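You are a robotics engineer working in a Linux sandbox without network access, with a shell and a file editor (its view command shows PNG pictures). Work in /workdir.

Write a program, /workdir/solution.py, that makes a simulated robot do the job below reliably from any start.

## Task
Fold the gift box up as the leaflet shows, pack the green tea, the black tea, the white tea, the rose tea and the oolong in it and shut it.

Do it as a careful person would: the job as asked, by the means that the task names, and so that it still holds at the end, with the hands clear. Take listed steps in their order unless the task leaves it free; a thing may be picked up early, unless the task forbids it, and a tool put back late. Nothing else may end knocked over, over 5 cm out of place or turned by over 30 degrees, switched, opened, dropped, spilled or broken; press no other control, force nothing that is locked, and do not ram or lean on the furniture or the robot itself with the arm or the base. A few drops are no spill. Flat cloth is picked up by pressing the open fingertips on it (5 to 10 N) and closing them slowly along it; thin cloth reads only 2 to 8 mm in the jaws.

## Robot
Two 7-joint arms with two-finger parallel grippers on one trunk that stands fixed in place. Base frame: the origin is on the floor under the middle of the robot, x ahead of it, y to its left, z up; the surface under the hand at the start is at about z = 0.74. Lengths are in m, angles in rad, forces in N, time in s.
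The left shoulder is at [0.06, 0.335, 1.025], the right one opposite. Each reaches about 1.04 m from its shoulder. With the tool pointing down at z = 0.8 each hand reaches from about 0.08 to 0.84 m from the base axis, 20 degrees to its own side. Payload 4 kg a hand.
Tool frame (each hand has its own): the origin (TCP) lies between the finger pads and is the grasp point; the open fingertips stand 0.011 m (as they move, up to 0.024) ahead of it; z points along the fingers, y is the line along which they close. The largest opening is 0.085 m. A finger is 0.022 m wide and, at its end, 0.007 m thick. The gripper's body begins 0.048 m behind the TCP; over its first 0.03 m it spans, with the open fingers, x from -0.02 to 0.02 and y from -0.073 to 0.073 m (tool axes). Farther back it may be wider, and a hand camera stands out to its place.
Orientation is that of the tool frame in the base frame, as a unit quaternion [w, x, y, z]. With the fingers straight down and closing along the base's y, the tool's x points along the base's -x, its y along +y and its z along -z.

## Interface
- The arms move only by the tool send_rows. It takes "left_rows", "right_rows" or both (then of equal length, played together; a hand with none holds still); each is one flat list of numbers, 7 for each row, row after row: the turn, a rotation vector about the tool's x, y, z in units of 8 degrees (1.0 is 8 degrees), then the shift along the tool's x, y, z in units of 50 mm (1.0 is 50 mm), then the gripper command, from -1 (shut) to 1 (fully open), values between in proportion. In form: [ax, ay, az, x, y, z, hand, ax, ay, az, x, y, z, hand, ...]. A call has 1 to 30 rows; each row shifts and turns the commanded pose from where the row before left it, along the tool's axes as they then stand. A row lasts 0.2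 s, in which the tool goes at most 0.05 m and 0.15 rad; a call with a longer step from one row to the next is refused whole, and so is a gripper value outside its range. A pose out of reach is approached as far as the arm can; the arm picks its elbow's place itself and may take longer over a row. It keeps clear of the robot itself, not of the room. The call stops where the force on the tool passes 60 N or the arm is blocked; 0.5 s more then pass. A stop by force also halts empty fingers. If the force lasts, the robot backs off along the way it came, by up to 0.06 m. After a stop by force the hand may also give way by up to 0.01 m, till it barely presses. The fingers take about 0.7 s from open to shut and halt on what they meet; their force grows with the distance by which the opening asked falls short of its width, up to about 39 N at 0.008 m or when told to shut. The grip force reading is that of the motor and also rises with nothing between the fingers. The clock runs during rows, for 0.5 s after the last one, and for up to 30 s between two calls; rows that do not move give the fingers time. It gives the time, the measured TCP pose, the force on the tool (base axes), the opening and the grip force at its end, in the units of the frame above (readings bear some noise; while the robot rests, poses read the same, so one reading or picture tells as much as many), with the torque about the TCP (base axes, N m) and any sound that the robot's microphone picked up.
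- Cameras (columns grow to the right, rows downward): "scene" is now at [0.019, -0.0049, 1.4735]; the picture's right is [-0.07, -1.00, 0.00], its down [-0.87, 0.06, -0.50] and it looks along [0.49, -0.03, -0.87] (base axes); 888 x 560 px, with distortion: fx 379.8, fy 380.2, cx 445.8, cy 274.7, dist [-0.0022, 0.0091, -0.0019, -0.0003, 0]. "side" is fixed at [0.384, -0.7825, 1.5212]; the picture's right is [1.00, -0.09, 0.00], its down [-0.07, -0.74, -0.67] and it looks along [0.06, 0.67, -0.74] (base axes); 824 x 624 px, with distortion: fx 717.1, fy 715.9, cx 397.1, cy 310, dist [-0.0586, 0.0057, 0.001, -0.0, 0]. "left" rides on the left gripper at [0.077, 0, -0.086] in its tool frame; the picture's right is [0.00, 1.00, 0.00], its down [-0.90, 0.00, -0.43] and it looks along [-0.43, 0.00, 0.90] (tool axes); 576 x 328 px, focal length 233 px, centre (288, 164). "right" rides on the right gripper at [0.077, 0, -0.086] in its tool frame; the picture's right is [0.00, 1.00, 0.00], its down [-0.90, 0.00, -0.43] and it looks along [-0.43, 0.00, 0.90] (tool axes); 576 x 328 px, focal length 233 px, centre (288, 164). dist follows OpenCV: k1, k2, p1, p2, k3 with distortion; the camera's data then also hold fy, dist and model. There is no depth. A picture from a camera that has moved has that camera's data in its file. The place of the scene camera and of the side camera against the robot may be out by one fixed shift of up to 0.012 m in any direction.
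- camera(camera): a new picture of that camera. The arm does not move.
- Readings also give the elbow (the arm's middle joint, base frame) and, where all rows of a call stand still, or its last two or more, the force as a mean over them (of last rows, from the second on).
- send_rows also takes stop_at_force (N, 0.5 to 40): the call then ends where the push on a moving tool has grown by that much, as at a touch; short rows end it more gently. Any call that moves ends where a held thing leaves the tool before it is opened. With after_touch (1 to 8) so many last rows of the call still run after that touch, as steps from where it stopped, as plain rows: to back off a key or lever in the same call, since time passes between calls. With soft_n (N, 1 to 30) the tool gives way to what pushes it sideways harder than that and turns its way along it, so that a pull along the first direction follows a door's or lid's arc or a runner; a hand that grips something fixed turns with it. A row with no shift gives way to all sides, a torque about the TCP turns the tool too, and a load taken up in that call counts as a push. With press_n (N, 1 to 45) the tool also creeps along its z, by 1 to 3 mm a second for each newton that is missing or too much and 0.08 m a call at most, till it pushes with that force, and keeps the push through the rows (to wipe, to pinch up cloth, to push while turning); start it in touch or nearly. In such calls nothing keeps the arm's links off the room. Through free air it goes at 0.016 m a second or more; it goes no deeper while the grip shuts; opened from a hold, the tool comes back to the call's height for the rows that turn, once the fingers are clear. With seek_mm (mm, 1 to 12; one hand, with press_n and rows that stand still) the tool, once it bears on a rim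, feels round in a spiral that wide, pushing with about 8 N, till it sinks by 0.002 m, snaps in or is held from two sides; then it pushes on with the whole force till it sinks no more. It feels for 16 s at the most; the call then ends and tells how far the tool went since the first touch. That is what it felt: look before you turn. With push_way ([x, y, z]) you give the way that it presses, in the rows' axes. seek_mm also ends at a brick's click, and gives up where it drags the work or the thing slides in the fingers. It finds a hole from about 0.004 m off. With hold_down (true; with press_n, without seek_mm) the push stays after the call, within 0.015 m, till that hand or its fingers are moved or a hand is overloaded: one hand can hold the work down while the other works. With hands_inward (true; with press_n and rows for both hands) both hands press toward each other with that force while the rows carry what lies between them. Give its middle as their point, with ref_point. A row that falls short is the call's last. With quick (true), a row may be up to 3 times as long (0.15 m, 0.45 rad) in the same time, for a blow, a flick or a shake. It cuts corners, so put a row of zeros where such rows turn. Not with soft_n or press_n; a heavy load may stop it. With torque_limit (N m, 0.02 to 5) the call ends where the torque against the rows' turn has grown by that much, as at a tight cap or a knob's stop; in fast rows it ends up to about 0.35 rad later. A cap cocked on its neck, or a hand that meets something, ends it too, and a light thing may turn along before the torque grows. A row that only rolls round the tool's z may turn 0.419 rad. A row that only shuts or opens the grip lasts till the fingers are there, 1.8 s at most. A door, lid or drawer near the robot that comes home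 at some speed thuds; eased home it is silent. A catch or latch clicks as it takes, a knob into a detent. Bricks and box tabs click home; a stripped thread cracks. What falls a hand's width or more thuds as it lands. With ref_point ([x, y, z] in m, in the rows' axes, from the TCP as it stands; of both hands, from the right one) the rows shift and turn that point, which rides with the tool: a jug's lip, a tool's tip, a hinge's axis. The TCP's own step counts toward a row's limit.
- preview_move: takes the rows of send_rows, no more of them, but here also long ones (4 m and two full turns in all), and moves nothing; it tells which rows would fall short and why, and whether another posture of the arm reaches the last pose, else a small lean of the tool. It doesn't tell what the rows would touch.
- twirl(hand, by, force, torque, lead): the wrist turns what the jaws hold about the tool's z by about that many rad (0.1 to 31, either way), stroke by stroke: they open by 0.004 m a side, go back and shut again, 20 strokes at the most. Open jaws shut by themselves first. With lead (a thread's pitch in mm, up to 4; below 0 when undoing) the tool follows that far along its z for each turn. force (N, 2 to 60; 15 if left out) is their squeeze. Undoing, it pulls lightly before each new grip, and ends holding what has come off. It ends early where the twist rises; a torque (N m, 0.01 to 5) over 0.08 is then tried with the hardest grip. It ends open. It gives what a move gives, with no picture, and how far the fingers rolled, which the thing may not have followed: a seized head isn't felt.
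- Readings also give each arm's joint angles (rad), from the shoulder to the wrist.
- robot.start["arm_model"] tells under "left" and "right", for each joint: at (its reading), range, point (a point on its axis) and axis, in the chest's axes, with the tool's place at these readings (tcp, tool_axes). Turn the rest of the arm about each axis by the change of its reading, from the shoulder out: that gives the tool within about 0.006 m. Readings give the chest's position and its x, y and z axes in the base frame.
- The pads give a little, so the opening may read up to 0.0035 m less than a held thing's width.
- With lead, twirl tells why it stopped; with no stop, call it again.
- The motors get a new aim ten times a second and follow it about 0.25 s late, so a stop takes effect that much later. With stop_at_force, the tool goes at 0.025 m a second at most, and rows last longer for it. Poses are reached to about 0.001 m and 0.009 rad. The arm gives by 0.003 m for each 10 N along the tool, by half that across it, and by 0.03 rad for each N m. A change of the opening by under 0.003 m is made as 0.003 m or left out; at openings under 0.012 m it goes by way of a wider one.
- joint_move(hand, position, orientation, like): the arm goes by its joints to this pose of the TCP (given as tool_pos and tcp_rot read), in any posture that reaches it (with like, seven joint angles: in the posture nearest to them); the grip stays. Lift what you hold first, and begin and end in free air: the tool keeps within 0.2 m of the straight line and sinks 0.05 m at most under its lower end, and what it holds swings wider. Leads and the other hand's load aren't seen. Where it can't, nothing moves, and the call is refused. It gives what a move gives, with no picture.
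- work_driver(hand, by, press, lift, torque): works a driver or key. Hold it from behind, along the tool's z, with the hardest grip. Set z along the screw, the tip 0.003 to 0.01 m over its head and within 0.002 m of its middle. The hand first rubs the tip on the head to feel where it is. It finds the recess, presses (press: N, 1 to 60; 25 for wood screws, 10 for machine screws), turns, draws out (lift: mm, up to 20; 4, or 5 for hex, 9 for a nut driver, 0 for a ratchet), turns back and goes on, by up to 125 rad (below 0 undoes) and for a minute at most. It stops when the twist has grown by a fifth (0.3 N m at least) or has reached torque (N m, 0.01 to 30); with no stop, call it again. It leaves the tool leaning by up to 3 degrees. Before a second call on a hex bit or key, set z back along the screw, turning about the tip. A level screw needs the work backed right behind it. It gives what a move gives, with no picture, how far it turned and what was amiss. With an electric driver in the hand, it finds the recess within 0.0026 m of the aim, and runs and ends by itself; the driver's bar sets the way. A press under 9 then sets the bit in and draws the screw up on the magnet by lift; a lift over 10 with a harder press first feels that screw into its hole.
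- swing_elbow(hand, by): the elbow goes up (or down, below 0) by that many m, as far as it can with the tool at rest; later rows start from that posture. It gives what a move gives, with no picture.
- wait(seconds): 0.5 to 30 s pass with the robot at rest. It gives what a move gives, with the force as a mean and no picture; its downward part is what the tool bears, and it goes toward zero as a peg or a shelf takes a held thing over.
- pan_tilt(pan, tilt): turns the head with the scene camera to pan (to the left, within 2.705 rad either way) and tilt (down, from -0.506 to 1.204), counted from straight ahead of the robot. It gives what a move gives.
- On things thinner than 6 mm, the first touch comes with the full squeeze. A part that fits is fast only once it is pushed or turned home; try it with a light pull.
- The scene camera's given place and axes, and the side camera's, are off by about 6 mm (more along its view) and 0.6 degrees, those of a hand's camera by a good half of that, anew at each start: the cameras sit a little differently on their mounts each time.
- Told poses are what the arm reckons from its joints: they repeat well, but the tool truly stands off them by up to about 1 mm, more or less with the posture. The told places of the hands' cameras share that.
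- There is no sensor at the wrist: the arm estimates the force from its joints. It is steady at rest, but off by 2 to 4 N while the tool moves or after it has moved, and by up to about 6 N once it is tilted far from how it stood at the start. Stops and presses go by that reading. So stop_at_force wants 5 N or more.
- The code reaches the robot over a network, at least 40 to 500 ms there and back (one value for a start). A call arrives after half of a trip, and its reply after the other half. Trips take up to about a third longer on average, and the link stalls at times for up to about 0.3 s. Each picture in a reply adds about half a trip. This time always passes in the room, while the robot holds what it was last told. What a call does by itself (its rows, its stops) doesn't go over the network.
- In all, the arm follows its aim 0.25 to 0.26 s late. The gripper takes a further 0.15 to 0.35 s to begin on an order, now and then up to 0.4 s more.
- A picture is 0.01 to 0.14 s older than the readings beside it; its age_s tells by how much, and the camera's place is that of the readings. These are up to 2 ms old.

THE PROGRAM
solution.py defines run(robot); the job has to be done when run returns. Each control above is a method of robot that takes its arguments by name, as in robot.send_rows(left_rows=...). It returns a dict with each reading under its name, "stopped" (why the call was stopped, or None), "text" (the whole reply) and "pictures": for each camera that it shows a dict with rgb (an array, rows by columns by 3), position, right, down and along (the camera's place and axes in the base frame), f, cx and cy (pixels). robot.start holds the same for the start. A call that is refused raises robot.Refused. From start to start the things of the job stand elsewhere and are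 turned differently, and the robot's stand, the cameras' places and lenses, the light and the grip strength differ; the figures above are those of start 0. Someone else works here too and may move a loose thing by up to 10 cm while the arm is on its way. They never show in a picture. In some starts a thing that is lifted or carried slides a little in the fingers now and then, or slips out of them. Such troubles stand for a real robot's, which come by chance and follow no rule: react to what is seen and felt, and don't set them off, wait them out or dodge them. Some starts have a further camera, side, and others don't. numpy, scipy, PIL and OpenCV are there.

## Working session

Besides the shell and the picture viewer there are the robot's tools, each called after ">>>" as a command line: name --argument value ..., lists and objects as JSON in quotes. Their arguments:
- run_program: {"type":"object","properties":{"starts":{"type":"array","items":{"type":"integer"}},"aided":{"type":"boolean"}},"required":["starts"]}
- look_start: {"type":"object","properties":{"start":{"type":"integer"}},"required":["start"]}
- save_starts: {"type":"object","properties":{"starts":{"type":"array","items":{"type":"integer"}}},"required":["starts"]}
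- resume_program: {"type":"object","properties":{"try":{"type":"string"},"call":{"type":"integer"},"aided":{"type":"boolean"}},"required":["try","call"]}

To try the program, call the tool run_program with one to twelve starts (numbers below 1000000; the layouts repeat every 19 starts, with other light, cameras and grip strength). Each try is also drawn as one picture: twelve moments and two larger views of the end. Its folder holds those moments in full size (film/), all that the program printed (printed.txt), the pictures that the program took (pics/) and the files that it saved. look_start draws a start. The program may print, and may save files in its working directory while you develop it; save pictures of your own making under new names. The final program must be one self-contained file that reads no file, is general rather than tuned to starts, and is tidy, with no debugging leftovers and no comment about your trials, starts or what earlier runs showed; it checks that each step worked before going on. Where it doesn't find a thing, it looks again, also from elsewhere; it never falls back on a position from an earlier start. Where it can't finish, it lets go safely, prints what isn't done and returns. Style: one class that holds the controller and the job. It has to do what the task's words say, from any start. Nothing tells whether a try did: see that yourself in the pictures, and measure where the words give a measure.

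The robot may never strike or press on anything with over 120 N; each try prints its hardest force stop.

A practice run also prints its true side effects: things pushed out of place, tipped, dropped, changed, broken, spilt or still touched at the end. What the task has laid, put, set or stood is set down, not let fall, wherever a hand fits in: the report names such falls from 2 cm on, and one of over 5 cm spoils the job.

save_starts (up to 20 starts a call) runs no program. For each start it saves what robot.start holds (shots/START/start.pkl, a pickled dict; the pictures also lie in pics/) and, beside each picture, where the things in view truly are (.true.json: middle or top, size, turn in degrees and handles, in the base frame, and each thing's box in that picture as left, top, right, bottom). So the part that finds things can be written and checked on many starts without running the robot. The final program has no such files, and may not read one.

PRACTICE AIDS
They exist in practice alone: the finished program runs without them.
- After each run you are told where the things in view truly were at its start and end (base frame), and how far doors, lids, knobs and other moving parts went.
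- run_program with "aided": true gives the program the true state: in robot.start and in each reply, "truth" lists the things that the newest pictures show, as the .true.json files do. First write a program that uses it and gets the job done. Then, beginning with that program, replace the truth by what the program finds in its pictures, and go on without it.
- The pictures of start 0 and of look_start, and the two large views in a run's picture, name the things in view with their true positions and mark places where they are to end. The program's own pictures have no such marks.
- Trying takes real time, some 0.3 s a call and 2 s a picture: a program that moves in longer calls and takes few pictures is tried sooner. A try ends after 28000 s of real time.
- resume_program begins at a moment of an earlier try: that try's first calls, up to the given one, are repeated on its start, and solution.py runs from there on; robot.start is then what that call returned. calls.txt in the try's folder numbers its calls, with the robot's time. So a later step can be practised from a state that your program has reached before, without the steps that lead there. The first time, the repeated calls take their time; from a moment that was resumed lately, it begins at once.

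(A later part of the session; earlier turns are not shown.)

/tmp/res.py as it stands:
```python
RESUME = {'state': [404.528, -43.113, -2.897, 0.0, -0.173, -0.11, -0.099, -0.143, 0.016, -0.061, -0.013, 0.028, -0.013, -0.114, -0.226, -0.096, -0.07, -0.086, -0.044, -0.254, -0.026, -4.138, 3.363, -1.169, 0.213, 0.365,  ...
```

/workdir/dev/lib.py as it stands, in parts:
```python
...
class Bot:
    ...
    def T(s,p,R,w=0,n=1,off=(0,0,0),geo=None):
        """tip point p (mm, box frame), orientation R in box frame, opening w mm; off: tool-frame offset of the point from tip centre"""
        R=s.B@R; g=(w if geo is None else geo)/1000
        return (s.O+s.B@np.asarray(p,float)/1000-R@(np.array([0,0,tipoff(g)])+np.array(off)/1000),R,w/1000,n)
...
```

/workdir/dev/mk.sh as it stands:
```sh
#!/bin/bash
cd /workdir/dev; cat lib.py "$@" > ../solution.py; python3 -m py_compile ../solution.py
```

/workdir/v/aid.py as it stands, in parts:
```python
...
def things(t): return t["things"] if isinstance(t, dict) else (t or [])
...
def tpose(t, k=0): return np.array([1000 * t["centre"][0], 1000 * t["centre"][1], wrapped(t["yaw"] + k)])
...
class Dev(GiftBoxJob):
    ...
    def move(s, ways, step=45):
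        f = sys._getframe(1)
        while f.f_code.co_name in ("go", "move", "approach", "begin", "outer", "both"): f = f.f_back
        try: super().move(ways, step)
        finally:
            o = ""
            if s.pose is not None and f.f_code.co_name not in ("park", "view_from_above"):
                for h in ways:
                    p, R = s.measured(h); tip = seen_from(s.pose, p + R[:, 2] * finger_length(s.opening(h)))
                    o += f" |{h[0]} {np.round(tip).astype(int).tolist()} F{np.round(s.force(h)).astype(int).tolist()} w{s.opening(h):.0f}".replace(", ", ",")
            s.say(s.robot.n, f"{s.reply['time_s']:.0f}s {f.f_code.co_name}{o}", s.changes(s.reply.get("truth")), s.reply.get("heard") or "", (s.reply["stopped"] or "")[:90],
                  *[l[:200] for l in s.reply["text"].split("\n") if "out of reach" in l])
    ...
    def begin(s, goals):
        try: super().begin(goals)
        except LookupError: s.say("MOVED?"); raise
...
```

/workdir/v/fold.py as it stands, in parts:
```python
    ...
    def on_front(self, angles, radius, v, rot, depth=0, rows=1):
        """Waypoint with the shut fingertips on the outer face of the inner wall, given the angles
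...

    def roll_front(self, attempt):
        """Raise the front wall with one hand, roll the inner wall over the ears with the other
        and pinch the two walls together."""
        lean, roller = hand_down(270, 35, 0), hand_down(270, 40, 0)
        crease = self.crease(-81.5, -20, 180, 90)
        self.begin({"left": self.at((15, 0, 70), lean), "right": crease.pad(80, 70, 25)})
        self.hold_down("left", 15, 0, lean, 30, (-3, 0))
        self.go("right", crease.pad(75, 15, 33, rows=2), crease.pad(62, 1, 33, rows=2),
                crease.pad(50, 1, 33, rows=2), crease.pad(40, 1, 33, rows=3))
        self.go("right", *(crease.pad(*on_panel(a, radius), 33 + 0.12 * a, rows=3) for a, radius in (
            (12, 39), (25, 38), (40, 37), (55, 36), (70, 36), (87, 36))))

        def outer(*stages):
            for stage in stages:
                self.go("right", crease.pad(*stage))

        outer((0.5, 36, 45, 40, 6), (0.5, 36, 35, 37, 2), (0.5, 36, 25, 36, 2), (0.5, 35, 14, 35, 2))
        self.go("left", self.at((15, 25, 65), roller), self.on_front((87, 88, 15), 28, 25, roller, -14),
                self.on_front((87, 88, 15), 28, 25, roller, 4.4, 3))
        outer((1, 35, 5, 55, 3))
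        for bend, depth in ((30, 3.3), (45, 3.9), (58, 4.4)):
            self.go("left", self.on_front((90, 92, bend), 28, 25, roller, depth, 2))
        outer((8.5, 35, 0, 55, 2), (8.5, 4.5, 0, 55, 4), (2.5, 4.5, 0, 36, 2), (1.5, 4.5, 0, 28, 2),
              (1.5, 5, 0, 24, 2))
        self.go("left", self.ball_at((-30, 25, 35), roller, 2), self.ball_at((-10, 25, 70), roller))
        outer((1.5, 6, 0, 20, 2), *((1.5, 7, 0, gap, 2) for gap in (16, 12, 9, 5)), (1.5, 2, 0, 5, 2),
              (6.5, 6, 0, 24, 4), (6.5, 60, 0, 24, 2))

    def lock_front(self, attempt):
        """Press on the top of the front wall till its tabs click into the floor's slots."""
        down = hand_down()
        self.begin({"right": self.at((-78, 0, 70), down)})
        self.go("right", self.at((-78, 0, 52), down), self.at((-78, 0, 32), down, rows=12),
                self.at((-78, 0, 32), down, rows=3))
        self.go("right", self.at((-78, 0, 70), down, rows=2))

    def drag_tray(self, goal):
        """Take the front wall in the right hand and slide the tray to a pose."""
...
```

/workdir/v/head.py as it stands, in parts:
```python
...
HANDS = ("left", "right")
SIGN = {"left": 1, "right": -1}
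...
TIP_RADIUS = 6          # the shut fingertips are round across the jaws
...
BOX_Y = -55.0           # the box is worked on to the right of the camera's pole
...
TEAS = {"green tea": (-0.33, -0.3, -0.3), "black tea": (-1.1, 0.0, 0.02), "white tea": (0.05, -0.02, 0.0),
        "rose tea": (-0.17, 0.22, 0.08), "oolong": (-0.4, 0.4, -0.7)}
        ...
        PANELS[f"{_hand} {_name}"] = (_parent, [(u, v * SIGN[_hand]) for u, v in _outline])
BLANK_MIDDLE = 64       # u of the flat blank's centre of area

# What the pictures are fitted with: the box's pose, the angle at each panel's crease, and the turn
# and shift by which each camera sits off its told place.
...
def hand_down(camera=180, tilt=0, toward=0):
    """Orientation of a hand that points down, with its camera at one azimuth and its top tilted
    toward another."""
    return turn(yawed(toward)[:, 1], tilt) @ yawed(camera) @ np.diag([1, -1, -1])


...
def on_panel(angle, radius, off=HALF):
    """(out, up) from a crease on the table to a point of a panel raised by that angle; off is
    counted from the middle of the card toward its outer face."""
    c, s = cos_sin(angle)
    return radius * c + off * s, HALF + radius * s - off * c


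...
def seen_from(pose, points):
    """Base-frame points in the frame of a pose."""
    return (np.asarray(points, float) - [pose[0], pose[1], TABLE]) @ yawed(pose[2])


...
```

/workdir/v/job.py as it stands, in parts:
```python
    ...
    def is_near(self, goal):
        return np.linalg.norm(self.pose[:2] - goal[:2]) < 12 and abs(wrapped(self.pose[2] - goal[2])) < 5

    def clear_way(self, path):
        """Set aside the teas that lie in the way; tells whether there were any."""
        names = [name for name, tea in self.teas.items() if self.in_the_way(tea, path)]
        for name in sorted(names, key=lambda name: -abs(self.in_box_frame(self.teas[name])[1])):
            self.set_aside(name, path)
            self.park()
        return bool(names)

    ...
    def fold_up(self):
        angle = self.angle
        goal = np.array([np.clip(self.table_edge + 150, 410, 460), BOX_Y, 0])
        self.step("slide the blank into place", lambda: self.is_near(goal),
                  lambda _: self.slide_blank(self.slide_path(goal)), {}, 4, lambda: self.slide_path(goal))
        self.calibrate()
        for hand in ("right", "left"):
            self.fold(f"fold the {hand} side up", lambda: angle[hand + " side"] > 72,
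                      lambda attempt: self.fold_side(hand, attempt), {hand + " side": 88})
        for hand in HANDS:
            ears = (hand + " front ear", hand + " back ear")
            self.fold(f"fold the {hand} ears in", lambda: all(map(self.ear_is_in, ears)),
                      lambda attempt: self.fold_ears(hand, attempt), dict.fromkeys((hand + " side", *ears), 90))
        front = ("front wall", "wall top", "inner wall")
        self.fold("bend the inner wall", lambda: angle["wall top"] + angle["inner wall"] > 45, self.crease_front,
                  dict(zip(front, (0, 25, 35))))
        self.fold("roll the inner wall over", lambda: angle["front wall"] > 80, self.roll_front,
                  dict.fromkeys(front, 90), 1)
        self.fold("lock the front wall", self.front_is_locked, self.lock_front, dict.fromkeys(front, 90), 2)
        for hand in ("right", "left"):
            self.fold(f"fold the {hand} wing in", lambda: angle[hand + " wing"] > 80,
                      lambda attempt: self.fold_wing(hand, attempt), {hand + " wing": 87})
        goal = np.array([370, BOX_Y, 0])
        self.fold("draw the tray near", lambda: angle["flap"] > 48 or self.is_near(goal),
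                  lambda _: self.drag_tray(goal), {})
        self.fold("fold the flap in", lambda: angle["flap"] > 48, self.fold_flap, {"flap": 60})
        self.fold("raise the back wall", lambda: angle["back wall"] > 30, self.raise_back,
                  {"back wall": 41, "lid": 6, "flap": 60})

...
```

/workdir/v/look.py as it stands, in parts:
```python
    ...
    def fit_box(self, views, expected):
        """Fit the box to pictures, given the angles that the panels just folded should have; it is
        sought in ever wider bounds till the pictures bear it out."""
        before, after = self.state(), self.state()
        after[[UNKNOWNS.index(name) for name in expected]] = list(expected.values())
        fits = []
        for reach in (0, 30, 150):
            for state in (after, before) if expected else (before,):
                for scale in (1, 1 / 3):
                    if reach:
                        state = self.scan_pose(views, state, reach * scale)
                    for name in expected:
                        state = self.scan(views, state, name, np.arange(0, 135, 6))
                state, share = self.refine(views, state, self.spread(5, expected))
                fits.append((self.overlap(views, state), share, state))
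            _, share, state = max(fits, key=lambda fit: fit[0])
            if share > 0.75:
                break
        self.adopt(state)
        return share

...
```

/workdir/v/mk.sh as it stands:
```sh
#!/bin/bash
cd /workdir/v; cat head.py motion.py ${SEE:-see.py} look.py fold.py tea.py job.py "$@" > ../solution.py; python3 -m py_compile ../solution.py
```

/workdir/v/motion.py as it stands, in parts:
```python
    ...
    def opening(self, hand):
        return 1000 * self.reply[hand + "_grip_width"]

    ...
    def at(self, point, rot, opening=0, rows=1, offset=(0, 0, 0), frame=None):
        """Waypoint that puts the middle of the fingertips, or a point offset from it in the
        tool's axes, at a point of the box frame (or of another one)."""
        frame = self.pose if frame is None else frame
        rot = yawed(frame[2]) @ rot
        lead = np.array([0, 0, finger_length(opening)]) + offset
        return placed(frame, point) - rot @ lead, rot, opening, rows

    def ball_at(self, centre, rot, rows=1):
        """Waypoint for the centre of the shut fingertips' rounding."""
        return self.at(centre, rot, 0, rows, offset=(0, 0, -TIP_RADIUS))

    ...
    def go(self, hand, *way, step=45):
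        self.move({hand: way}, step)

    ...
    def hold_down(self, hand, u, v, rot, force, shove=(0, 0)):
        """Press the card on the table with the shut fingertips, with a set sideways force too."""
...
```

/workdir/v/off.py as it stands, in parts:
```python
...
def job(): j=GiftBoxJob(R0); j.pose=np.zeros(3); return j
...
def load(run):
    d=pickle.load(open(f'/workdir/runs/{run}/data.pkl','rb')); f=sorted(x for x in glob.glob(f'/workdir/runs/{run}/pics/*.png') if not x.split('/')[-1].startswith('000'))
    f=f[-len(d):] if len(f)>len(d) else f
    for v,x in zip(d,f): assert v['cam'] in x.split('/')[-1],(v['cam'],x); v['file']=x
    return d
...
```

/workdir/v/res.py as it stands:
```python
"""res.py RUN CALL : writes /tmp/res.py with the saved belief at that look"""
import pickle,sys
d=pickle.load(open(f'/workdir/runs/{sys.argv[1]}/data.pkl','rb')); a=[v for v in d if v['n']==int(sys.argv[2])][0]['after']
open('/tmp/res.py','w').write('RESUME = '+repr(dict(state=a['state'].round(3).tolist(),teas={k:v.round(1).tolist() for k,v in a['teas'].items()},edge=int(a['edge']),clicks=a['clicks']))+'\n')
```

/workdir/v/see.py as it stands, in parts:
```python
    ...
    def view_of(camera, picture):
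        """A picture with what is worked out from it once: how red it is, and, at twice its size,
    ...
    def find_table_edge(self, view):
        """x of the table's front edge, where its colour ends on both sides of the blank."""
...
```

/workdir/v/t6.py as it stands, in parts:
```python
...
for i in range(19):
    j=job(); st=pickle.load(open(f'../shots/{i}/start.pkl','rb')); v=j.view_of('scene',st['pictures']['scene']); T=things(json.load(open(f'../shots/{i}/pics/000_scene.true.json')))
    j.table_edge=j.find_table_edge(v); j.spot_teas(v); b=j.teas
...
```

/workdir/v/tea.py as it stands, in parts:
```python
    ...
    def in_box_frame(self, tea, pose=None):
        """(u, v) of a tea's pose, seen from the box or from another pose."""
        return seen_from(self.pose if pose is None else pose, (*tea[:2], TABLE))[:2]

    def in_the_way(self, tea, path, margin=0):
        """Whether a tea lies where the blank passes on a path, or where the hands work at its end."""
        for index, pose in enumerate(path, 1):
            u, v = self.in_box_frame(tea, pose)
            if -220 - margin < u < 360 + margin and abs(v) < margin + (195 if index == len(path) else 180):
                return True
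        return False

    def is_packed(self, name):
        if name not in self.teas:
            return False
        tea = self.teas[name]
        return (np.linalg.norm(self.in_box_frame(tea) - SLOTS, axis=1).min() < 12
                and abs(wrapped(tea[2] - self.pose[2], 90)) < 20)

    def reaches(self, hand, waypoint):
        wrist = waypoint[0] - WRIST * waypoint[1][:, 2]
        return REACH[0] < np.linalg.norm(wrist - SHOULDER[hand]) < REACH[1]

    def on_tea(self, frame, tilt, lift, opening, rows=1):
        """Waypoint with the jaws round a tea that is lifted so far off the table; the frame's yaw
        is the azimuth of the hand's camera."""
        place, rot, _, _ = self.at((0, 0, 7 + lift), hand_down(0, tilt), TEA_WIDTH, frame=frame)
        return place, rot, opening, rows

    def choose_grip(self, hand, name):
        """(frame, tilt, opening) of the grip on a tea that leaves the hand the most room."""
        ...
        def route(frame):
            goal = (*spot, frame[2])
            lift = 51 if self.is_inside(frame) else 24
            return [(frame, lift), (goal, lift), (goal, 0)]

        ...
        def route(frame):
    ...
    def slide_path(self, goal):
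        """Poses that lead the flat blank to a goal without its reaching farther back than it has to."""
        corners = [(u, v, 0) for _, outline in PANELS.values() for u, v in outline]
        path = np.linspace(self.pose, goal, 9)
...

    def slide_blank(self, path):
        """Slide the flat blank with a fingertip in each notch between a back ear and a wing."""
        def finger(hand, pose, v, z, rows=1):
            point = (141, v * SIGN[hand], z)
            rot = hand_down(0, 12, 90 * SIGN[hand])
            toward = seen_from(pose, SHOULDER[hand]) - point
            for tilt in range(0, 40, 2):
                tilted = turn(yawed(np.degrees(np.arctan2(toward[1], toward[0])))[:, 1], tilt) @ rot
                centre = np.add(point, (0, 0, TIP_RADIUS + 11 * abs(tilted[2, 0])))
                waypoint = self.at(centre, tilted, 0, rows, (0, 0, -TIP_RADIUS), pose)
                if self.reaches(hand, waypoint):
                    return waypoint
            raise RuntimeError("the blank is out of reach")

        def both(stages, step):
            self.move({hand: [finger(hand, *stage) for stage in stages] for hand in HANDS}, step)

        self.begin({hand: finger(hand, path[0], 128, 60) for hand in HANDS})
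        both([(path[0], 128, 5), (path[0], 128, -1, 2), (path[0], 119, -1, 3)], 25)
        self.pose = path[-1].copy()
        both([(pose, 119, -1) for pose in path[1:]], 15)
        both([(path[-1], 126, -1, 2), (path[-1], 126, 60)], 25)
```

>>> resume_program --try "068_start8" --call 73 --aided true

```text
start 8: the program ran to its end; ended at 153 s after 32 calls; force stops 0; side effects: none; picture: runs/069_start8/film.png
truly, at the start (base frame, m): gift box middle [0.355, 0.021, 0.741], turned -96.0 degrees; green tea middle [0.353, 0.386, 0.748], turned 90.0 degrees; gift box inside top [0.357, 0.021, 0.743], turned -96.0 degrees; black tea middle [0.516, 0.228, 0.748], turned -21.0 degrees; white tea middle [0.408, 0.212, 0.748], turned 135.0 degrees; rose tea middle [0.289, -0.293, 0.748], turned -51.0 degrees; oolong middle [0.39, -0.188, 0.748], turned 128.0 degrees; gift box right lid wing middle [0.546, -0.104, 0.741], turned to 0.0 degrees (shut 90.0, open 0.0); gift box right back ear middle [0.445, -0.102, 0.741], turned to 0.0 degrees (shut 90.0, open 0.0); gift box lid middle [0.555, -0.001, 0.741], turned to 0.0 degrees (shut 90.0, open 0.0); gift box right side middle [0.343, -0.091, 0.741], turned to 0.0 degrees (shut 90.0, open 0.0); gift box back wall middle [0.458, 0.01, 0.741], turned to -0.0 degrees (shut 90.0, open 0.0); gift box left back ear middle [0.47, 0.122, 0.741], turned to 0.0 degrees (shut 90.0, open 0.0); gift box left side middle [0.368, 0.134, 0.741], turned to 0.0 degrees (shut 90.0, open 0.0); gift box lid flap middle [0.648, -0.012, 0.741], turned to 0.0 degrees (shut 90.0, open 0.0); gift box left lid wing middle [0.57, 0.101, 0.741], turned to 0.0 degrees (shut 90.0, open 0.0)
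truly, at the end (base frame, m): gift box middle [0.418, -0.045, 0.742], turned -95.0 degrees; green tea middle [0.353, 0.386, 0.748], turned 90.0 degrees; gift box inside top [0.419, -0.045, 0.743], turned -95.0 degrees; black tea middle [0.516, 0.228, 0.748], turned -21.0 degrees; white tea middle [0.408, 0.212, 0.748], turned 135.0 degrees; rose tea middle [0.289, -0.293, 0.748], turned -51.0 degrees; oolong middle [0.382, -0.269, 0.748], turned 128.0 degrees; gift box back wall middle [0.52, -0.054, 0.742], turned to -0.0 degrees (shut 90.0, open 0.0); gift box right back ear middle [0.51, -0.167, 0.742], turned to 0.0 degrees (shut 90.0, open 0.0); gift box right side middle [0.407, -0.158, 0.742], turned to 0.0 degrees (shut 90.0, open 0.0); gift box left back ear middle [0.53, 0.058, 0.742], turned to 0.1 degrees (shut 90.0, open 0.0); gift box lid middle [0.618, -0.063, 0.741], turned to 0.0 degrees (shut 90.0, open 0.0); gift box left side middle [0.428, 0.068, 0.742], turned to 0.0 degrees (shut 90.0, open 0.0); gift box front wall middle [0.315, -0.036, 0.742], turned to 0.0 degrees (shut 90.0, open 0.0); gift box right lid wing middle [0.612, -0.166, 0.742], turned to 0.0 degrees (shut 90.0, open 0.0); gift box left lid wing middle [0.63, 0.04, 0.742], turned to 0.0 degrees (shut 90.0, open 0.0)
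truly, parts that move: gift box right lid wing turns from 90 (shut) to 0 (open) degrees: 0 at the start, 0 to 0 on the way, 0 at the end; gift box right back ear turns from 90 (shut) to 0 (open) degrees: 0 at the start, 0 to 0 on the way, 0 at the end; gift box lid turns from 90 (shut) to 0 (open) degrees: 0 at the start, 0 to 0 on the way, 0 at the end; gift box right side turns from 90 (shut) to 0 (open) degrees: 0 at the start, 0 to 0 on the way, 0 at the end; gift box back wall turns from 90 (shut) to 0 (open) degrees: -0 at the start, -0 to -0 on the way, -0 at the end; gift box left back ear turns from 90 (shut) to 0 (open) degrees: 0 at the start, 0 to 0.2 on the way, 0.1 at the end; gift box left side turns from 90 (shut) to 0 (open) degrees: 0 at the start, 0 to 0 on the way, 0 at the end; gift box lid flap turns from 90 (shut) to 0 (open) degrees: 0 at the start, 0 to 0 on the way, 0 at the end
```

```bash
cd /workdir; cat runs/069*/log.txt | cut -c1-200
```

```text
1 118s run |r [50,-1,39] F[0,0,0] w85   
2 120s run |r [51,-1,2] F[-3,-3,8] w86   
3 121s run |r [52,1,2] F[0,2,6] w86 box(3,15,1,-8)  
4 123s run |r [50,0,39] F[0,0,-1] w85 box(3,14,2,-8)  
goal [404.5 -73.1   7.1]
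box [406. -59.  -1.]
6 124s run |r [50,0,39] F[0,-1,-1] w50   
7 126s run |r [51,0,2] F[-2,-1,8] w50   
8 128s run |r [52,-1,2] F[0,-4,8] w50 box(5,-13,1,8)  
9 129s run |r [51,0,39] F[0,-1,-1] w50 box(3,-13,2,8)  
goal [406. -29. -11.]
box [407. -42.  -3.]
11 130s run |r [51,0,40] F[-1,0,-1] w0   
12 132s run |r [51,0,2] F[-2,-2,6] w0   
13 133s run |r [52,2,2] F[0,1,6] w0 box(3,14,1,-9)  
14 134s run |r [50,0,40] F[0,-1,0] w0 box(3,13,2,-9)  
goal [407. -72.   7.]
box [408. -59.  -2.]
16 136s run |r [50,0,40] F[-1,-1,0] w85   
17 138s run |r [51,0,2] F[-3,-2,12] w86   
18 139s run |r [53,-2,2] F[1,-6,11] w86 box(5,-16,1,9)  
20 141s run |l [-9,243,215] F[2,-2,-1] w85 |r [50,0,41] F[0,-1,-1] w85 box(5,-16,2,9)  
20 141s run |r [50,0,41] F[0,-1,-1] w85 box(5,-16,2,9)  
goal [408. -29. -12.]
box [409. -46.  -3.]
22 142s run |r [51,0,41] F[0,0,0] w85   
23 144s run |r [50,0,2] F[-1,0,2] w85   
24 145s run |r [50,0,2] F[0,-1,2] w86 box(20,-0,1,-9)  
25 146s run |r [50,0,40] F[0,-1,0] w85 box(20,-0,2,-9)  
goal [379. -46.   7.]
box [399. -44.  -2.]
27 148s run |r [50,0,40] F[0,-1,-1] w85   
28 149s run |r [50,-10,4] F[-4,-1,13] w86   
29 151s run |r [46,-9,4] F[-8,0,14] w87 box(-13,-3,1,7)  
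31 152s run |l [-33,253,215] F[2,-2,-1] w85 |r [50,-10,37] F[-2,0,-1] w85 box(-11,-3,2,7)  
31 152s run |r [50,-10,37] F[-2,0,-1] w85 box(-11,-3,2,7)  
goal [429. -44. -12.]
box [418. -45.  -5.]
```

```bash
cd /workdir/v; cat > ed.py <<'E'
def sub(f,a,b,n=1):
    s=open(f).read(); assert s.count(a)>=1,(f,a); open(f,'w').write(s.replace(a,b) if n==0 else s.replace(a,b,n))
def between(f,a,b,new):
    s=open(f).read(); i=s.index(a); k=s.index(b,i) if b else len(s); open(f,'w').write(s[:i]+new+s[k:])
E
python3 - <<'E'
from ed import *
between('tea.py','    def slide_blank(',None,'''    def slide_blank(self, path):
        """Hold the flat blank lightly by its edges between a pad of each hand, and slide it along
        the path as far as they reach."""
        def pad(hand, grip, pose, gap, z, rows=1):
            side = SIGN[hand]
            return self.at((grip[0], side * (grip[1] + gap), z), hand_down(0, 14, 90 * side), 30, rows,
                           (0, -15 * side, 0), pose)

        def reach(grip):
            within = [all(self.reaches(hand, pad(hand, grip, pose, 9, z)) for hand in HANDS for z in (0, 50))
                      for pose in path]
            return (within + [False]).index(False)

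        def both(stages, step):
            self.move({hand: [pad(hand, grip, *stage) for stage in stages] for hand in HANDS}, step)

        grip = max(EDGE_GRIPS, key=reach)
        path = path[:reach(grip)]
        if len(path) < 2:
            raise RuntimeError("the blank is out of reach")
        self.begin({hand: pad(hand, grip, path[0], 9, 50) for hand in HANDS})
        both([(path[0], 9, 5), (path[0], 9, -1.5, 2), (path[0], -4, -1.5, 3)], 25)
        self.pose = path[-1].copy()
        both([(pose, -4, -1.5) for pose in path[1:]], 15)
        both([(path[-1], 8, -1.5, 3), (path[-1], 8, 50)], 25)

''')
between('tea.py','    def in_the_way(','    def is_packed','''    def in_the_way(self, tea, path, margin=0):
        """Whether a tea lies where the blank and the hands beside it pass on a path."""
        places = [self.in_box_frame(tea, pose) for pose in path]
        return any(-220 - margin < u < 360 + margin and abs(v) < 195 + margin for u, v in places)

''')
sub('head.py',"BLANK_MIDDLE = 64       # u of the flat blank's centre of area\n","BLANK_MIDDLE = 64       # u of the flat blank's centre of area\nEDGE_GRIPS = ((64, 134.5), (0, 134.5), (-60, 134.5), (-152, 87.3), (215, 122))  # (u, v) on its edge\n")
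E
cat > t10.py <<'E'
from off import *
for i in range(19):
    j=job(); T=things(json.load(open(f'../shots/{i}/pics/000_scene.true.json'))); st=pickle.load(open(f'../shots/{i}/start.pkl','rb'))
    j.pose=tpose(T['gift box'],90); j.table_edge=j.find_table_edge(j.view_of('scene',st['pictures']['scene'])); j.teas={n:tpose(T[n]) for n in TEAS if n in T}
    goal=np.array([np.clip(j.table_edge+150,410,460),BOX_Y,0]); log=[]
    j.begin=lambda g:log.append(np.round(seen_from(j.pose,g['left'][0]))[0]); j.move=lambda *a:None; j.park=lambda:None
    def mt(hand,name,route):
        g=j.choose_grip(hand,name); e=route(g[0])[-1][0]; log.append(f"{name[:3]}{j.teas[name][:2].astype(int).tolist()}>{np.int_(e[:2]).tolist()} az{g[0][2]:.0f} t{g[1]} w{g[2]}"+('' if j.reaches(hand,j.on_tea(e,g[1],0,0)) else ' UNREACH'))
    j.move_tea=mt
    try:
        for k in range(6):
            if j.is_near(goal): break
            if not j.clear_way(j.slide_path(goal)): j.slide_blank(j.slide_path(goal))
    except Exception as e: log.append(repr(e))
    print(i,j.table_edge,*log)
E
python3 t10.py; ./mk.sh aid.py
```

```text
0 262 gre[407, 112]>[347, 165] az232 t0 w64 64.0
1 208 ros[608, -102]>[608, -270] az101 t0 w64 64.0
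2 308 ool[514, -195]>[513, -270] az170 t0 w64 ros[448, -171]>[423, -270] az85 t0 w64 whi[653, 175]>[648, 225] az302 t0 w64 64.0
3 300 whi[406, 132]>[400, 165] az238 t0 w64 gre[483, 139]>[490, 180] az229 t0 w64 bla[610, 169]>[580, 210] az225 t0 w64 64.0
4 310 ros[423, -220]>[425, -270] az53 t0 w64 64.0
5 184 ros[297, -299]>[374, -345] az63 t12 w64 64.0
6 254 ros[320, -185]>[369, -405] az75 t0 w64 gre[342, 153]>[369, 225] az253 t0 w64 -0.0
7 310 ool[658, -125]>[650, -270] az50 t0 w64 whi[533, 250]>[515, 285] az248 t0 w64 64.0
8 202 ool[390, -188]>[392, -270] az128 t0 w64 64.0
9 272 bla[362, 109]>[447, 240] az235 t0 w64 -152.0 64.0
10 262 gre[310, 222]>[362, 240] az302 t0 w64 ros[656, -258]>[617, -345] az77 t0 w64 64.0
11 258 ros[307, -209]>[373, -315] az119 t0 w64 64.0
12 308 ros[588, -208]>[588, -270] az46 t0 w64 64.0
13 322 ros[693, -244]>[647, -270] az70 t0 w64 ool[472, -256]>[527, -300] az114 t0 w64 64.0
14 306 gre[389, 137]>[391, 165] az259 t0 w64 64.0
15 264 ros[376, -242]>[379, -270] az99 t0 w64 ool[477, -191]>[484, -270] az63 t0 w64 bla[372, 278]>[409, 330] az269 t0 w64 gre[310, 189]>[499, 300] az248 t0 w64 64.0
16 298 ros[530, -178]>[608, -270] az47 t0 w64 64.0
17 252 ros[318, -223]>[367, -270] az98 t0 w64 ool[488, -233]>[487, -270] az134 t0 w64 gre[424, 232]>[457, 285] az243 t0 w64 whi[309, 211]>[382, 330] az252 t0 w64 64.0
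18 248 gre[310, 178]>[393, 195] az238 t0 w64 64.0
```

>>> run_program --starts '[8]' --aided true

```text
start 8: the program ran to its end; ended at 320 s after 189 calls; force stops 0; side effects: none; picture: runs/070_start8/film.png
truly, at the start (base frame, m): gift box middle [0.355, 0.021, 0.741], turned -96.0 degrees; green tea middle [0.353, 0.386, 0.748], turned 90.0 degrees; gift box inside top [0.357, 0.021, 0.743], turned -96.0 degrees; black tea middle [0.516, 0.228, 0.748], turned -21.0 degrees; white tea middle [0.408, 0.212, 0.748], turned 135.0 degrees; rose tea middle [0.289, -0.293, 0.748], turned -51.0 degrees; oolong middle [0.39, -0.188, 0.748], turned 128.0 degrees; gift box right lid wing middle [0.546, -0.104, 0.741], turned to 0.0 degrees (shut 90.0, open 0.0); gift box right back ear middle [0.445, -0.102, 0.741], turned to 0.0 degrees (shut 90.0, open 0.0); gift box lid middle [0.555, -0.001, 0.741], turned to 0.0 degrees (shut 90.0, open 0.0); gift box right side middle [0.343, -0.091, 0.741], turned to 0.0 degrees (shut 90.0, open 0.0); gift box back wall middle [0.458, 0.01, 0.741], turned to -0.0 degrees (shut 90.0, open 0.0); gift box left back ear middle [0.47, 0.122, 0.741], turned to 0.0 degrees (shut 90.0, open 0.0); gift box left side middle [0.368, 0.134, 0.741], turned to 0.0 degrees (shut 90.0, open 0.0); gift box lid flap middle [0.648, -0.012, 0.741], turned to 0.0 degrees (shut 90.0, open 0.0); gift box left lid wing middle [0.57, 0.101, 0.741], turned to 0.0 degrees (shut 90.0, open 0.0)
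truly, at the end (base frame, m): gift box middle [0.422, -0.08, 0.742], turned -86.0 degrees; green tea middle [0.353, 0.386, 0.748], turned 90.0 degrees; gift box inside top [0.424, -0.08, 0.743], turned -86.0 degrees; black tea middle [0.516, 0.228, 0.748], turned -21.0 degrees; white tea middle [0.408, 0.212, 0.748], turned 135.0 degrees; rose tea middle [0.289, -0.293, 0.748], turned -51.0 degrees; oolong middle [0.384, -0.27, 0.748], turned 128.0 degrees; gift box right side middle [0.428, -0.173, 0.763], turned to 86.7 degrees (shut 90.0, open 0.0); gift box right back ear middle [0.503, -0.144, 0.764], turned to 93.9 degrees (shut 90.0, open 0.0); gift box right front ear middle [0.348, -0.151, 0.765], turned to 88.5 degrees (shut 90.0, open 0.0); gift box left side middle [0.416, 0.013, 0.763], turned to 84.8 degrees (shut 90.0, open 0.0); gift box left back ear middle [0.495, -0.006, 0.765], turned to 91.9 degrees (shut 90.0, open 0.0); gift box inner wall middle [0.333, -0.086, 0.79], turned to 76.3 degrees (shut 90.0, open 0.0); gift box right lid wing middle [0.632, -0.171, 0.742], turned to 0.0 degrees (shut 90.0, open 0.0); gift box left front ear middle [0.339, -0.019, 0.765], turned to 88.3 degrees (shut 90.0, open 0.0); gift box left lid wing middle [0.62, 0.036, 0.742], turned to 0.0 degrees (shut 90.0, open 0.0)
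truly, parts that move: gift box right lid wing turns from 90 (shut) to 0 (open) degrees: 0 at the start, 0 to 0 on the way, 0 at the end; gift box right back ear turns from 90 (shut) to 0 (open) degrees: 0 at the start, -54.9 to 163.7 on the way, 93.9 at the end; gift box lid turns from 90 (shut) to 0 (open) degrees: 0 at the start, 0 to 0 on the way, 0 at the end; gift box right side turns from 90 (shut) to 0 (open) degrees: 0 at the start, 0 to 153.6 on the way, 86.7 at the end; gift box back wall turns from 90 (shut) to 0 (open) degrees: -0 at the start, -1.4 to 0.4 on the way, -0.5 at the end; gift box left back ear turns from 90 (shut) to 0 (open) degrees: 0 at the start, -39.8 to 162.2 on the way, 91.9 at the end; gift box left side turns from 90 (shut) to 0 (open) degrees: 0 at the start, 0 to 149.6 on the way, 84.8 at the end; gift box lid flap turns from 90 (shut) to 0 (open) degrees: 0 at the start, 0 to 0 on the way, 0 at the end
Not done: could not roll the inner wall over.
LOOK 189 319s q0.92 [421.  -79.7   3.5] err[-1.   0.3 -0.5] A=54 B=30 C=75 ls=83 lfe=92/88 lbe=96/92 rs=86 rfe=93/88 rbe=96
```

```bash
cd /workdir; cat runs/070*/log.txt | grep -v "hold_down\|park\|view_from" | cut -c1-170
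```

```text
CAL True [354.3  21.9  -6.5] err [-0.7  0.9 -0.5] [-0.1 -0.2  0.  -4.3  3.2 -1.2  0.2  0.4 -0.   0.4 -2.9  5.4  0.2 -0.3 -0.1 -2.1  1.9 -2.7]
17 29s move_tea |r [56,-203,131] F[0,-1,0] w64   
18 30s move_tea |r [55,-203,76] F[2,0,0] w64   
SIGHT oolong [-0.5  0.   0. ]
20 34s move_tea |r [59,-204,6] F[0,-1,0] w44   
21 35s move_tea |r [61,-286,31] F[-1,0,0] w44 oolon[61,-287,33]y128  
22 37s move_tea |r [62,-286,7] F[0,-2,-1] w44 oolon[62,-287,9]y128  
23 39s move_tea |r [62,-286,78] F[0,0,0] w51   
LOOK 29 43s q0.92 [354.2  21.9  -6.5] err[-0.8  0.9 -0.5] 
30 48s slide_blank |l [64,130,53] F[1,0,-1] w30 |r [64,-128,54] F[0,1,-1] w30   
33 51s slide_blank |l [65,120,4] F[0,5,5] w30 |r [64,-118,4] F[-1,-5,5] w31   
34 53s slide_blank |l [63,121,4] F[-3,9,8] w31 |r [62,-116,5] F[-4,-4,6] w30 box(-1,3,2,0)  
35 55s slide_blank |l [64,129,54] F[1,-1,-1] w30 |r [64,-126,55] F[0,0,-1] w30 box(0,3,2,0)  
LOOK 40 60s q0.99 [408.9 -52.   -0.2] err[-1.1  0.  -0.2] 
CAL True [408.7 -51.8  -0.3] err [-1.3  0.2 -0.3] [-0.  -0.2 -0.1 -4.2  4.  -1.2  0.2  0.4 -0.1 -0.1 -2.4  5.5  0.2 -0.2 -0.2 -2.6  1.5 -2.8]
53 84s fold_over |l [1,5,70] F[1,-1,-1] w0 |r [0,-98,64] F[-1,0,1] w85   
60 91s catch_edge |r [0,-92,3] F[1,-22,3] w86   
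61 93s fold_over |r [0,-65,57] F[-2,-5,4] w86 rs=73  
62 96s fold_over |r [0,-148,42] F[-1,1,-2] w0 rs=34  
63 97s fold_over |r [0,-132,3] F[-1,1,-2] w0   
64 103s fold_over |r [1,-67,15] F[-1,-11,5] w0 rs=154 rfe=-55 rbe=-55  
65 106s fold_over |r [0,-120,65] F[-1,0,-1] w0 rs=86 rfe=-25 rbe=-25  
LOOK 70 111s q0.90 [406.6 -50.3  -0.5] err[-1.4  0.7 -0.5] rs=85 rfe=-0/-25 rbe=0/-25
71 117s fold_over |r [0,-3,70] F[-1,0,-2] w0 |l [0,100,63] F[0,0,-1] w85   
77 123s catch_edge |l [0,91,2] F[0,16,6] w86   
78 125s fold_over |l [0,68,55] F[1,7,2] w85 ls=67  
79 128s fold_over |l [1,149,42] F[0,0,-1] w0 ls=31  
80 129s fold_over |l [1,133,3] F[0,-2,-1] w0   
81 135s fold_over |l [1,70,14] F[-1,13,9] w0 ls=150 lbe=-40 lfe=-40  
82 137s fold_over |l [0,123,65] F[0,0,-1] w0 ls=84 lbe=-16 lfe=-16  
LOOK 87 142s q0.79 [405.4 -50.8  -0.4] err[-0.6  0.2 -0.4] ls=83 lfe=0/-16 lbe=0/-16 rs=85 rfe=-0/-25 rbe=0/-25
88 148s fold_ears |r [0,-3,70] F[-1,-1,-2] w0 |l [-114,165,59] F[0,1,0] w40   
94 153s fold_ears |l [-114,165,59] F[0,1,0] w40   
95 156s fold_ears |l [-56,86,11] F[-1,-1,0] w40 lfe=144  
96 160s fold_ears |l [-56,85,13] F[0,1,0] w14 lfe=162 ls=91  
97 163s fold_ears |l [-100,86,59] F[0,0,0] w40 lfe=92 ls=81  
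98 165s fold_ears |l [115,167,60] F[0,0,0] w40   
99 168s fold_ears |l [57,86,12] F[1,-1,0] w40 lbe=143 ls=83  
100 173s fold_ears |l [58,85,13] F[1,0,-1] w14 lbe=162 ls=92  
101 176s fold_ears |l [101,86,60] F[0,-1,0] w41 lbe=92 ls=82  
102 179s fold_ears |l [1,120,61] F[1,-1,0] w0 ls=85  
LOOK 107 183s q0.85 [404.7 -51.4  -0.5] err[-1.3  0.6 -0.5] ls=83 lfe=91 lbe=96/92 rs=85 rfe=-0/-25 rbe=0/-25
108 189s fold_ears |l [1,5,68] F[0,0,0] w0 |r [-115,-164,60] F[0,0,-2] w40   
115 195s fold_ears |r [-115,-164,60] F[0,0,-2] w40   
116 198s fold_ears |r [-57,-85,11] F[-1,-1,0] w40 rfe=139  
117 202s fold_ears |r [-57,-84,13] F[-2,-2,-1] w14 rfe=166 rs=96  
118 205s fold_ears |r [-101,-85,59] F[0,0,-1] w40 rfe=94 rs=84  
119 207s fold_ears |r [115,-164,60] F[0,0,-1] w40   
120 210s fold_ears |r [56,-84,13] F[0,0,0] w40 rbe=142  
122 215s fold_ears |l [2,7,3] F[0,3,26] w0 |r [57,-84,14] F[1,-1,-2] w13 rbe=164 rs=92  
122 215s fold_ears |r [57,-84,14] F[1,-1,-2] w13   
123 218s fold_ears |r [100,-86,60] F[-1,0,-1] w40 rbe=94 rs=83  
124 221s fold_ears |r [-1,-120,61] F[-1,-1,-2] w0 rs=87  
LOOK 129 226s q0.95 [403.2 -48.5  -0.7] err[-0.8  0.5  0.3] ls=83 lfe=92 lbe=96/92 rs=86 rfe=93 rbe=96
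130 232s crease_front |l [15,-1,68] F[-1,0,-1] w0 |r [-135,0,64] F[0,1,0] w85   
137 239s catch_edge |r [-128,1,3] F[-15,3,5] w86   
138 240s crease_front |r [-112,0,31] F[-13,1,7] w86 C=30 B=21  
139 243s crease_front |r [-191,-1,34] F[0,0,-2] w0 C=10 B=6  
140 245s crease_front |l [-102,0,69] F[-1,0,0] w0   
144 252s crease_front |r [-173,1,4] F[-21,-1,6] w0 box(4,2,2,-0) C=12  
145 256s crease_front |r [-114,2,28] F[-4,0,1] w0 box(5,2,2,-0) C=106 B=17  
146 258s crease_front |r [-185,0,70] F[0,-1,0] w0 box(5,2,2,-0) B=7 C=54  
147 259s crease_front |l [-60,-1,69] F[-1,0,-1] w0 box(3,3,2,-0)  
LOOK 152 265s q0.93 [404.4 -45.4  -1. ] err[-1.6  0.6  0. ] A=-3 B=28 C=34 ls=83 lfe=92 lbe=96/92 rs=86 rfe=93 rbe=96
153 273s roll_front |l [16,-1,70] F[0,0,-1] w0 |r [-122,-21,88] F[-1,0,0] w85   
160 281s roll_front |r [-94,-20,25] F[-16,0,2] w86 C=56  
161 285s roll_front |r [-55,-20,67] F[-3,1,0] w85 box(4,-1,1,-0) C=54 A=78  
162 287s roll_front |r [-67,-20,51] F[-2,0,1] w41 box(4,-1,1,-0) C=62 A=84  
163 288s roll_front |r [-67,-21,47] F[-2,1,-1] w37 box(4,-1,1,-0) B=10 C=72  
164 289s roll_front |r [-66,-21,45] F[0,0,0] w37 box(4,-1,1,-0) C=81  
165 290s roll_front |r [-64,-20,41] F[-1,0,2] w37 box(4,-1,1,-0) B=13 C=89 A=87  
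166 292s roll_front |l [-52,25,40] F[0,-1,2] w0 box(3,0,1,1) B=16 C=103  
167 294s roll_front |r [-55,-21,37] F[1,0,-2] w56 box(4,0,1,1)  
168 295s roll_front |l [-51,25,30] F[1,0,2] w0 box(4,0,1,1) C=115 rfe=91 lfe=89  
169 296s roll_front |l [-54,24,24] F[2,1,5] w0 box(4,0,1,1) B=18 C=124 A=90  
170 297s roll_front |l [-58,24,20] F[4,1,6] w0 B=21 C=126  
171 298s roll_front |r [-62,-19,36] F[-1,1,-1] w56 box(-7,1,1,2) B=17  
172 299s roll_front |r [-62,-20,5] F[-1,1,0] w56 box(-7,2,1,2)  
173 301s roll_front |r [-67,-22,5] F[-2,-2,1] w36 box(-5,8,2,8)  
174 302s roll_front |r [-70,-21,5] F[-2,0,1] w30 box(-3,6,2,6) C=128  
175 303s roll_front |r [-72,-20,6] F[-1,0,1] w27 box(-2,2,4,3) B=21  
176 305s roll_front |l [-13,25,64] F[0,0,-2] w0 box(-0,0,4,1) ls=86  
177 306s roll_front |r [-72,-20,7] F[1,0,0] w25 box(-1,-1,6,-0) B=22  
178 308s roll_front |r [-74,-20,8] F[0,0,0] w22 box(-1,-1,7,-0) B=29  
179 309s roll_front |r [-77,-20,8] F[0,0,0] w16 box(-1,-1,7,-0) C=125 B=44  
180 310s roll_front |r [-79,-20,8] F[1,-1,0] w12 box(-0,-1,7,-0) C=123 B=52  
181 312s roll_front |r [-80,-20,8] F[1,-1,0] w9 box(-1,-1,7,-0) C=121 B=58  
182 313s roll_front |r [-80,-20,3] F[1,-1,1] w9   
183 314s roll_front |r [-76,-20,7] F[0,-1,-1] w25 box(-5,-1,3,-0) C=112 B=42 rfe=89  
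184 316s roll_front |r [-76,-20,61] F[0,-1,-2] w26 box(-5,-1,53,-0)  
LOOK 189 319s q0.92 [421.  -79.7   3.5] err[-1.   0.3 -0.5] A=54 B=30 C=75 ls=83 lfe=92/88 lbe=96/92 rs=86 rfe=93/88 rbe=96
```

```bash
cd /workdir/v; python3 - <<'E'
from ed import *
between('fold.py','    def roll_front(','    def lock_front','''    def roll_front(self, attempt):
        """Raise the front wall with the right hand and roll the inner wall over the ears with the
        left; then the right pinches the two walls together and the left presses the tabs home."""
        lean, roller, presser = hand_down(270, 35, 0), hand_down(270, 40, 0), hand_down(180, 45, 90)
        crease = self.crease(-81.5, -30, 180, 90)
        self.begin({"left": self.at((15, 0, 70), lean), "right": crease.pad(80, 70, 25)})
        self.hold_down("left", 15, 0, lean, 30, (-3, 0))
        self.go("right", crease.pad(75, 15, 33, rows=2), crease.pad(62, 1, 33, rows=2),
                crease.pad(50, 1, 33, rows=2), crease.pad(40, 1, 33, rows=3))
        self.go("right", *(crease.pad(*on_panel(a, radius), 33 + 0.12 * a, rows=3) for a, radius in (
            (12, 39), (25, 38), (40, 37), (55, 36), (70, 36), (87, 36))))

        def outer(*stages):
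            for stage in stages:
                self.go("right", crease.pad(*stage))

        def press(z, rows=1):
            return self.ball_at((-78, 72, z + TIP_RADIUS), presser, rows)

        outer((0.5, 36, 45, 40, 6), (0.5, 36, 35, 37, 2), (0.5, 36, 25, 36, 2), (0.5, 35, 14, 35, 2))
        self.go("left", self.at((15, 15, 65), roller), self.on_front((87, 88, 15), 28, 15, roller, -14),
                self.on_front((87, 88, 15), 28, 15, roller, 4.4, 3))
        outer((1, 35, 5, 55, 3))
        for bend, depth in ((30, 3.3), (45, 3.9), (58, 4.4)):
            self.go("left", self.on_front((90, 92, bend), 28, 15, roller, depth, 2))
        outer((3, 35, 0, 50, 2), (3, 4.5, 0, 50, 4), (2, 4.5, 0, 36, 2), (1.5, 4.5, 0, 28, 2), (1.5, 5, 0, 24, 2))
        self.go("left", self.ball_at((-30, 15, 35), roller, 2), self.ball_at((-10, 25, 70), roller),
                self.ball_at((0, 100, 75), presser), press(62))
        outer((1.5, 6, 0, 20, 2), *((1.5, 7, 0, gap, 2) for gap in (16, 12, 9, 5)), (1.5, 3, 0, 5, 2))
        self.go("left", press(52), press(40, 4))
        self.go("left", press(29, 4))
        outer((1.5, 3, 0, 9, 5), (1.5, 3, 0, 5, 5), (3, 3, 0, 13, 5))
        self.go("left", press(38, 2))
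        outer((30, 6, 0, 75, 5), (30, 65, 0, 75, 2))
        self.go("left", press(70, 3))

''')
sub('job.py','{hand + " side": 88})','{hand + " side": 88, hand + " front ear": -20, hand + " back ear": -20})')
sub('look.py','np.arange(0, 135, 6)','np.arange(-48, 135, 6)')
sub('aid.py','w{s.opening(h):.0f}"','w{s.opening(h):.0f} g{s.reply[h + \'_grip_force\']:.0f}"')
E
python3 res.py 070_start8 152; ./mk.sh aid.py /tmp/res.py
```

```text
(no output)
```

>>> resume_program --try "070_start8" --call 152 --aided true

```text
start 8: the program ran to its end; ended at 628 s after 208 calls; force stops 0; side effects: none; picture: runs/071_start8/film.png
truly, at the start (base frame, m): gift box middle [0.355, 0.021, 0.741], turned -96.0 degrees; green tea middle [0.353, 0.386, 0.748], turned 90.0 degrees; gift box inside top [0.357, 0.021, 0.743], turned -96.0 degrees; black tea middle [0.516, 0.228, 0.748], turned -21.0 degrees; white tea middle [0.408, 0.212, 0.748], turned 135.0 degrees; rose tea middle [0.289, -0.293, 0.748], turned -51.0 degrees; oolong middle [0.39, -0.188, 0.748], turned 128.0 degrees; gift box right lid wing middle [0.546, -0.104, 0.741], turned to 0.0 degrees (shut 90.0, open 0.0); gift box right back ear middle [0.445, -0.102, 0.741], turned to 0.0 degrees (shut 90.0, open 0.0); gift box lid middle [0.555, -0.001, 0.741], turned to 0.0 degrees (shut 90.0, open 0.0); gift box right side middle [0.343, -0.091, 0.741], turned to 0.0 degrees (shut 90.0, open 0.0); gift box back wall middle [0.458, 0.01, 0.741], turned to -0.0 degrees (shut 90.0, open 0.0); gift box left back ear middle [0.47, 0.122, 0.741], turned to 0.0 degrees (shut 90.0, open 0.0); gift box left side middle [0.368, 0.134, 0.741], turned to 0.0 degrees (shut 90.0, open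 0.0); gift box lid flap middle [0.648, -0.012, 0.741], turned to 0.0 degrees (shut 90.0, open 0.0); gift box left lid wing middle [0.57, 0.101, 0.741], turned to 0.0 degrees (shut 90.0, open 0.0)
truly, at the end (base frame, m): gift box middle [0.416, -0.056, 0.741], turned -90.0 degrees; green tea middle [0.451, -0.004, 0.751], turned 89.0 degrees; gift box inside top [0.417, -0.056, 0.743], turned -90.0 degrees; black tea middle [0.387, -0.002, 0.751], turned -1.0 degrees; white tea middle [0.418, -0.057, 0.751], turned 180.0 degrees; rose tea middle [0.449, -0.108, 0.751], turned -1.0 degrees; oolong middle [0.385, -0.111, 0.751], turned 90.0 degrees; gift box right lid wing middle [0.42, -0.143, 0.768], turned to 88.8 degrees (shut 90.0, open 0.0); gift box right side middle [0.415, -0.148, 0.763], turned to 89.1 degrees (shut 90.0, open 0.0); gift box left lid wing middle [0.42, 0.032, 0.768], turned to 87.7 degrees (shut 90.0, open 0.0); gift box left side middle [0.416, 0.036, 0.763], turned to 89.1 degrees (shut 90.0, open 0.0); gift box right back ear middle [0.494, -0.124, 0.763], turned to 89.3 degrees (shut 90.0, open 0.0); gift box left back ear middle [0.495, 0.011, 0.763], turned to 89.3 degrees (shut 90.0, open 0.0); gift box right front ear middle [0.337, -0.12, 0.763], turned to 89.5 degrees (shut 90.0, open 0.0); gift box left front ear middle [0.338, 0.009, 0.763], turned to 89.5 degrees (shut 90.0, open 0.0); gift box lid middle [0.423, -0.056, 0.785], turned to 92.7 degrees (shut 90.0, open 0.0)
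truly, parts that move: gift box right lid wing turns from 90 (shut) to 0 (open) degrees: 0 at the start, 0 to 155.2 on the way, 88.8 at the end; gift box right back ear turns from 90 (shut) to 0 (open) degrees: 0 at the start, -54.9 to 163.7 on the way, 89.3 at the end; gift box lid turns from 90 (shut) to 0 (open) degrees: 0 at the start, 0 to 92.7 on the way, 92.7 at the end; gift box right side turns from 90 (shut) to 0 (open) degrees: 0 at the start, 0 to 153.6 on the way, 89.1 at the end; gift box back wall turns from 90 (shut) to 0 (open) degrees: -0 at the start, -0.1 to 90.7 on the way, 87 at the end; gift box left back ear turns from 90 (shut) to 0 (open) degrees: 0 at the start, -39.8 to 162.2 on the way, 89.3 at the end; gift box left side turns from 90 (shut) to 0 (open) degrees: 0 at the start, 0 to 149.6 on the way, 89.1 at the end; gift box lid flap turns from 90 (shut) to 0 (open) degrees: 0 at the start, 0 to 112.9 on the way, 86.7 at the end
LOOK 208 627s q0.84 [416.2 -56.2  -0.4] err[ 0.2 -0.2 -0.4] A=88 B=79 C=35 D=87 E=92 F=78 ls=86/89 lfe=92 lbe=96/89 lw=87 rs=89 rfe=93/90 rbe=96/89 rw=88 !white tea[-10.   3. 180.] !rose tea[ 4. 36.  1.]
```

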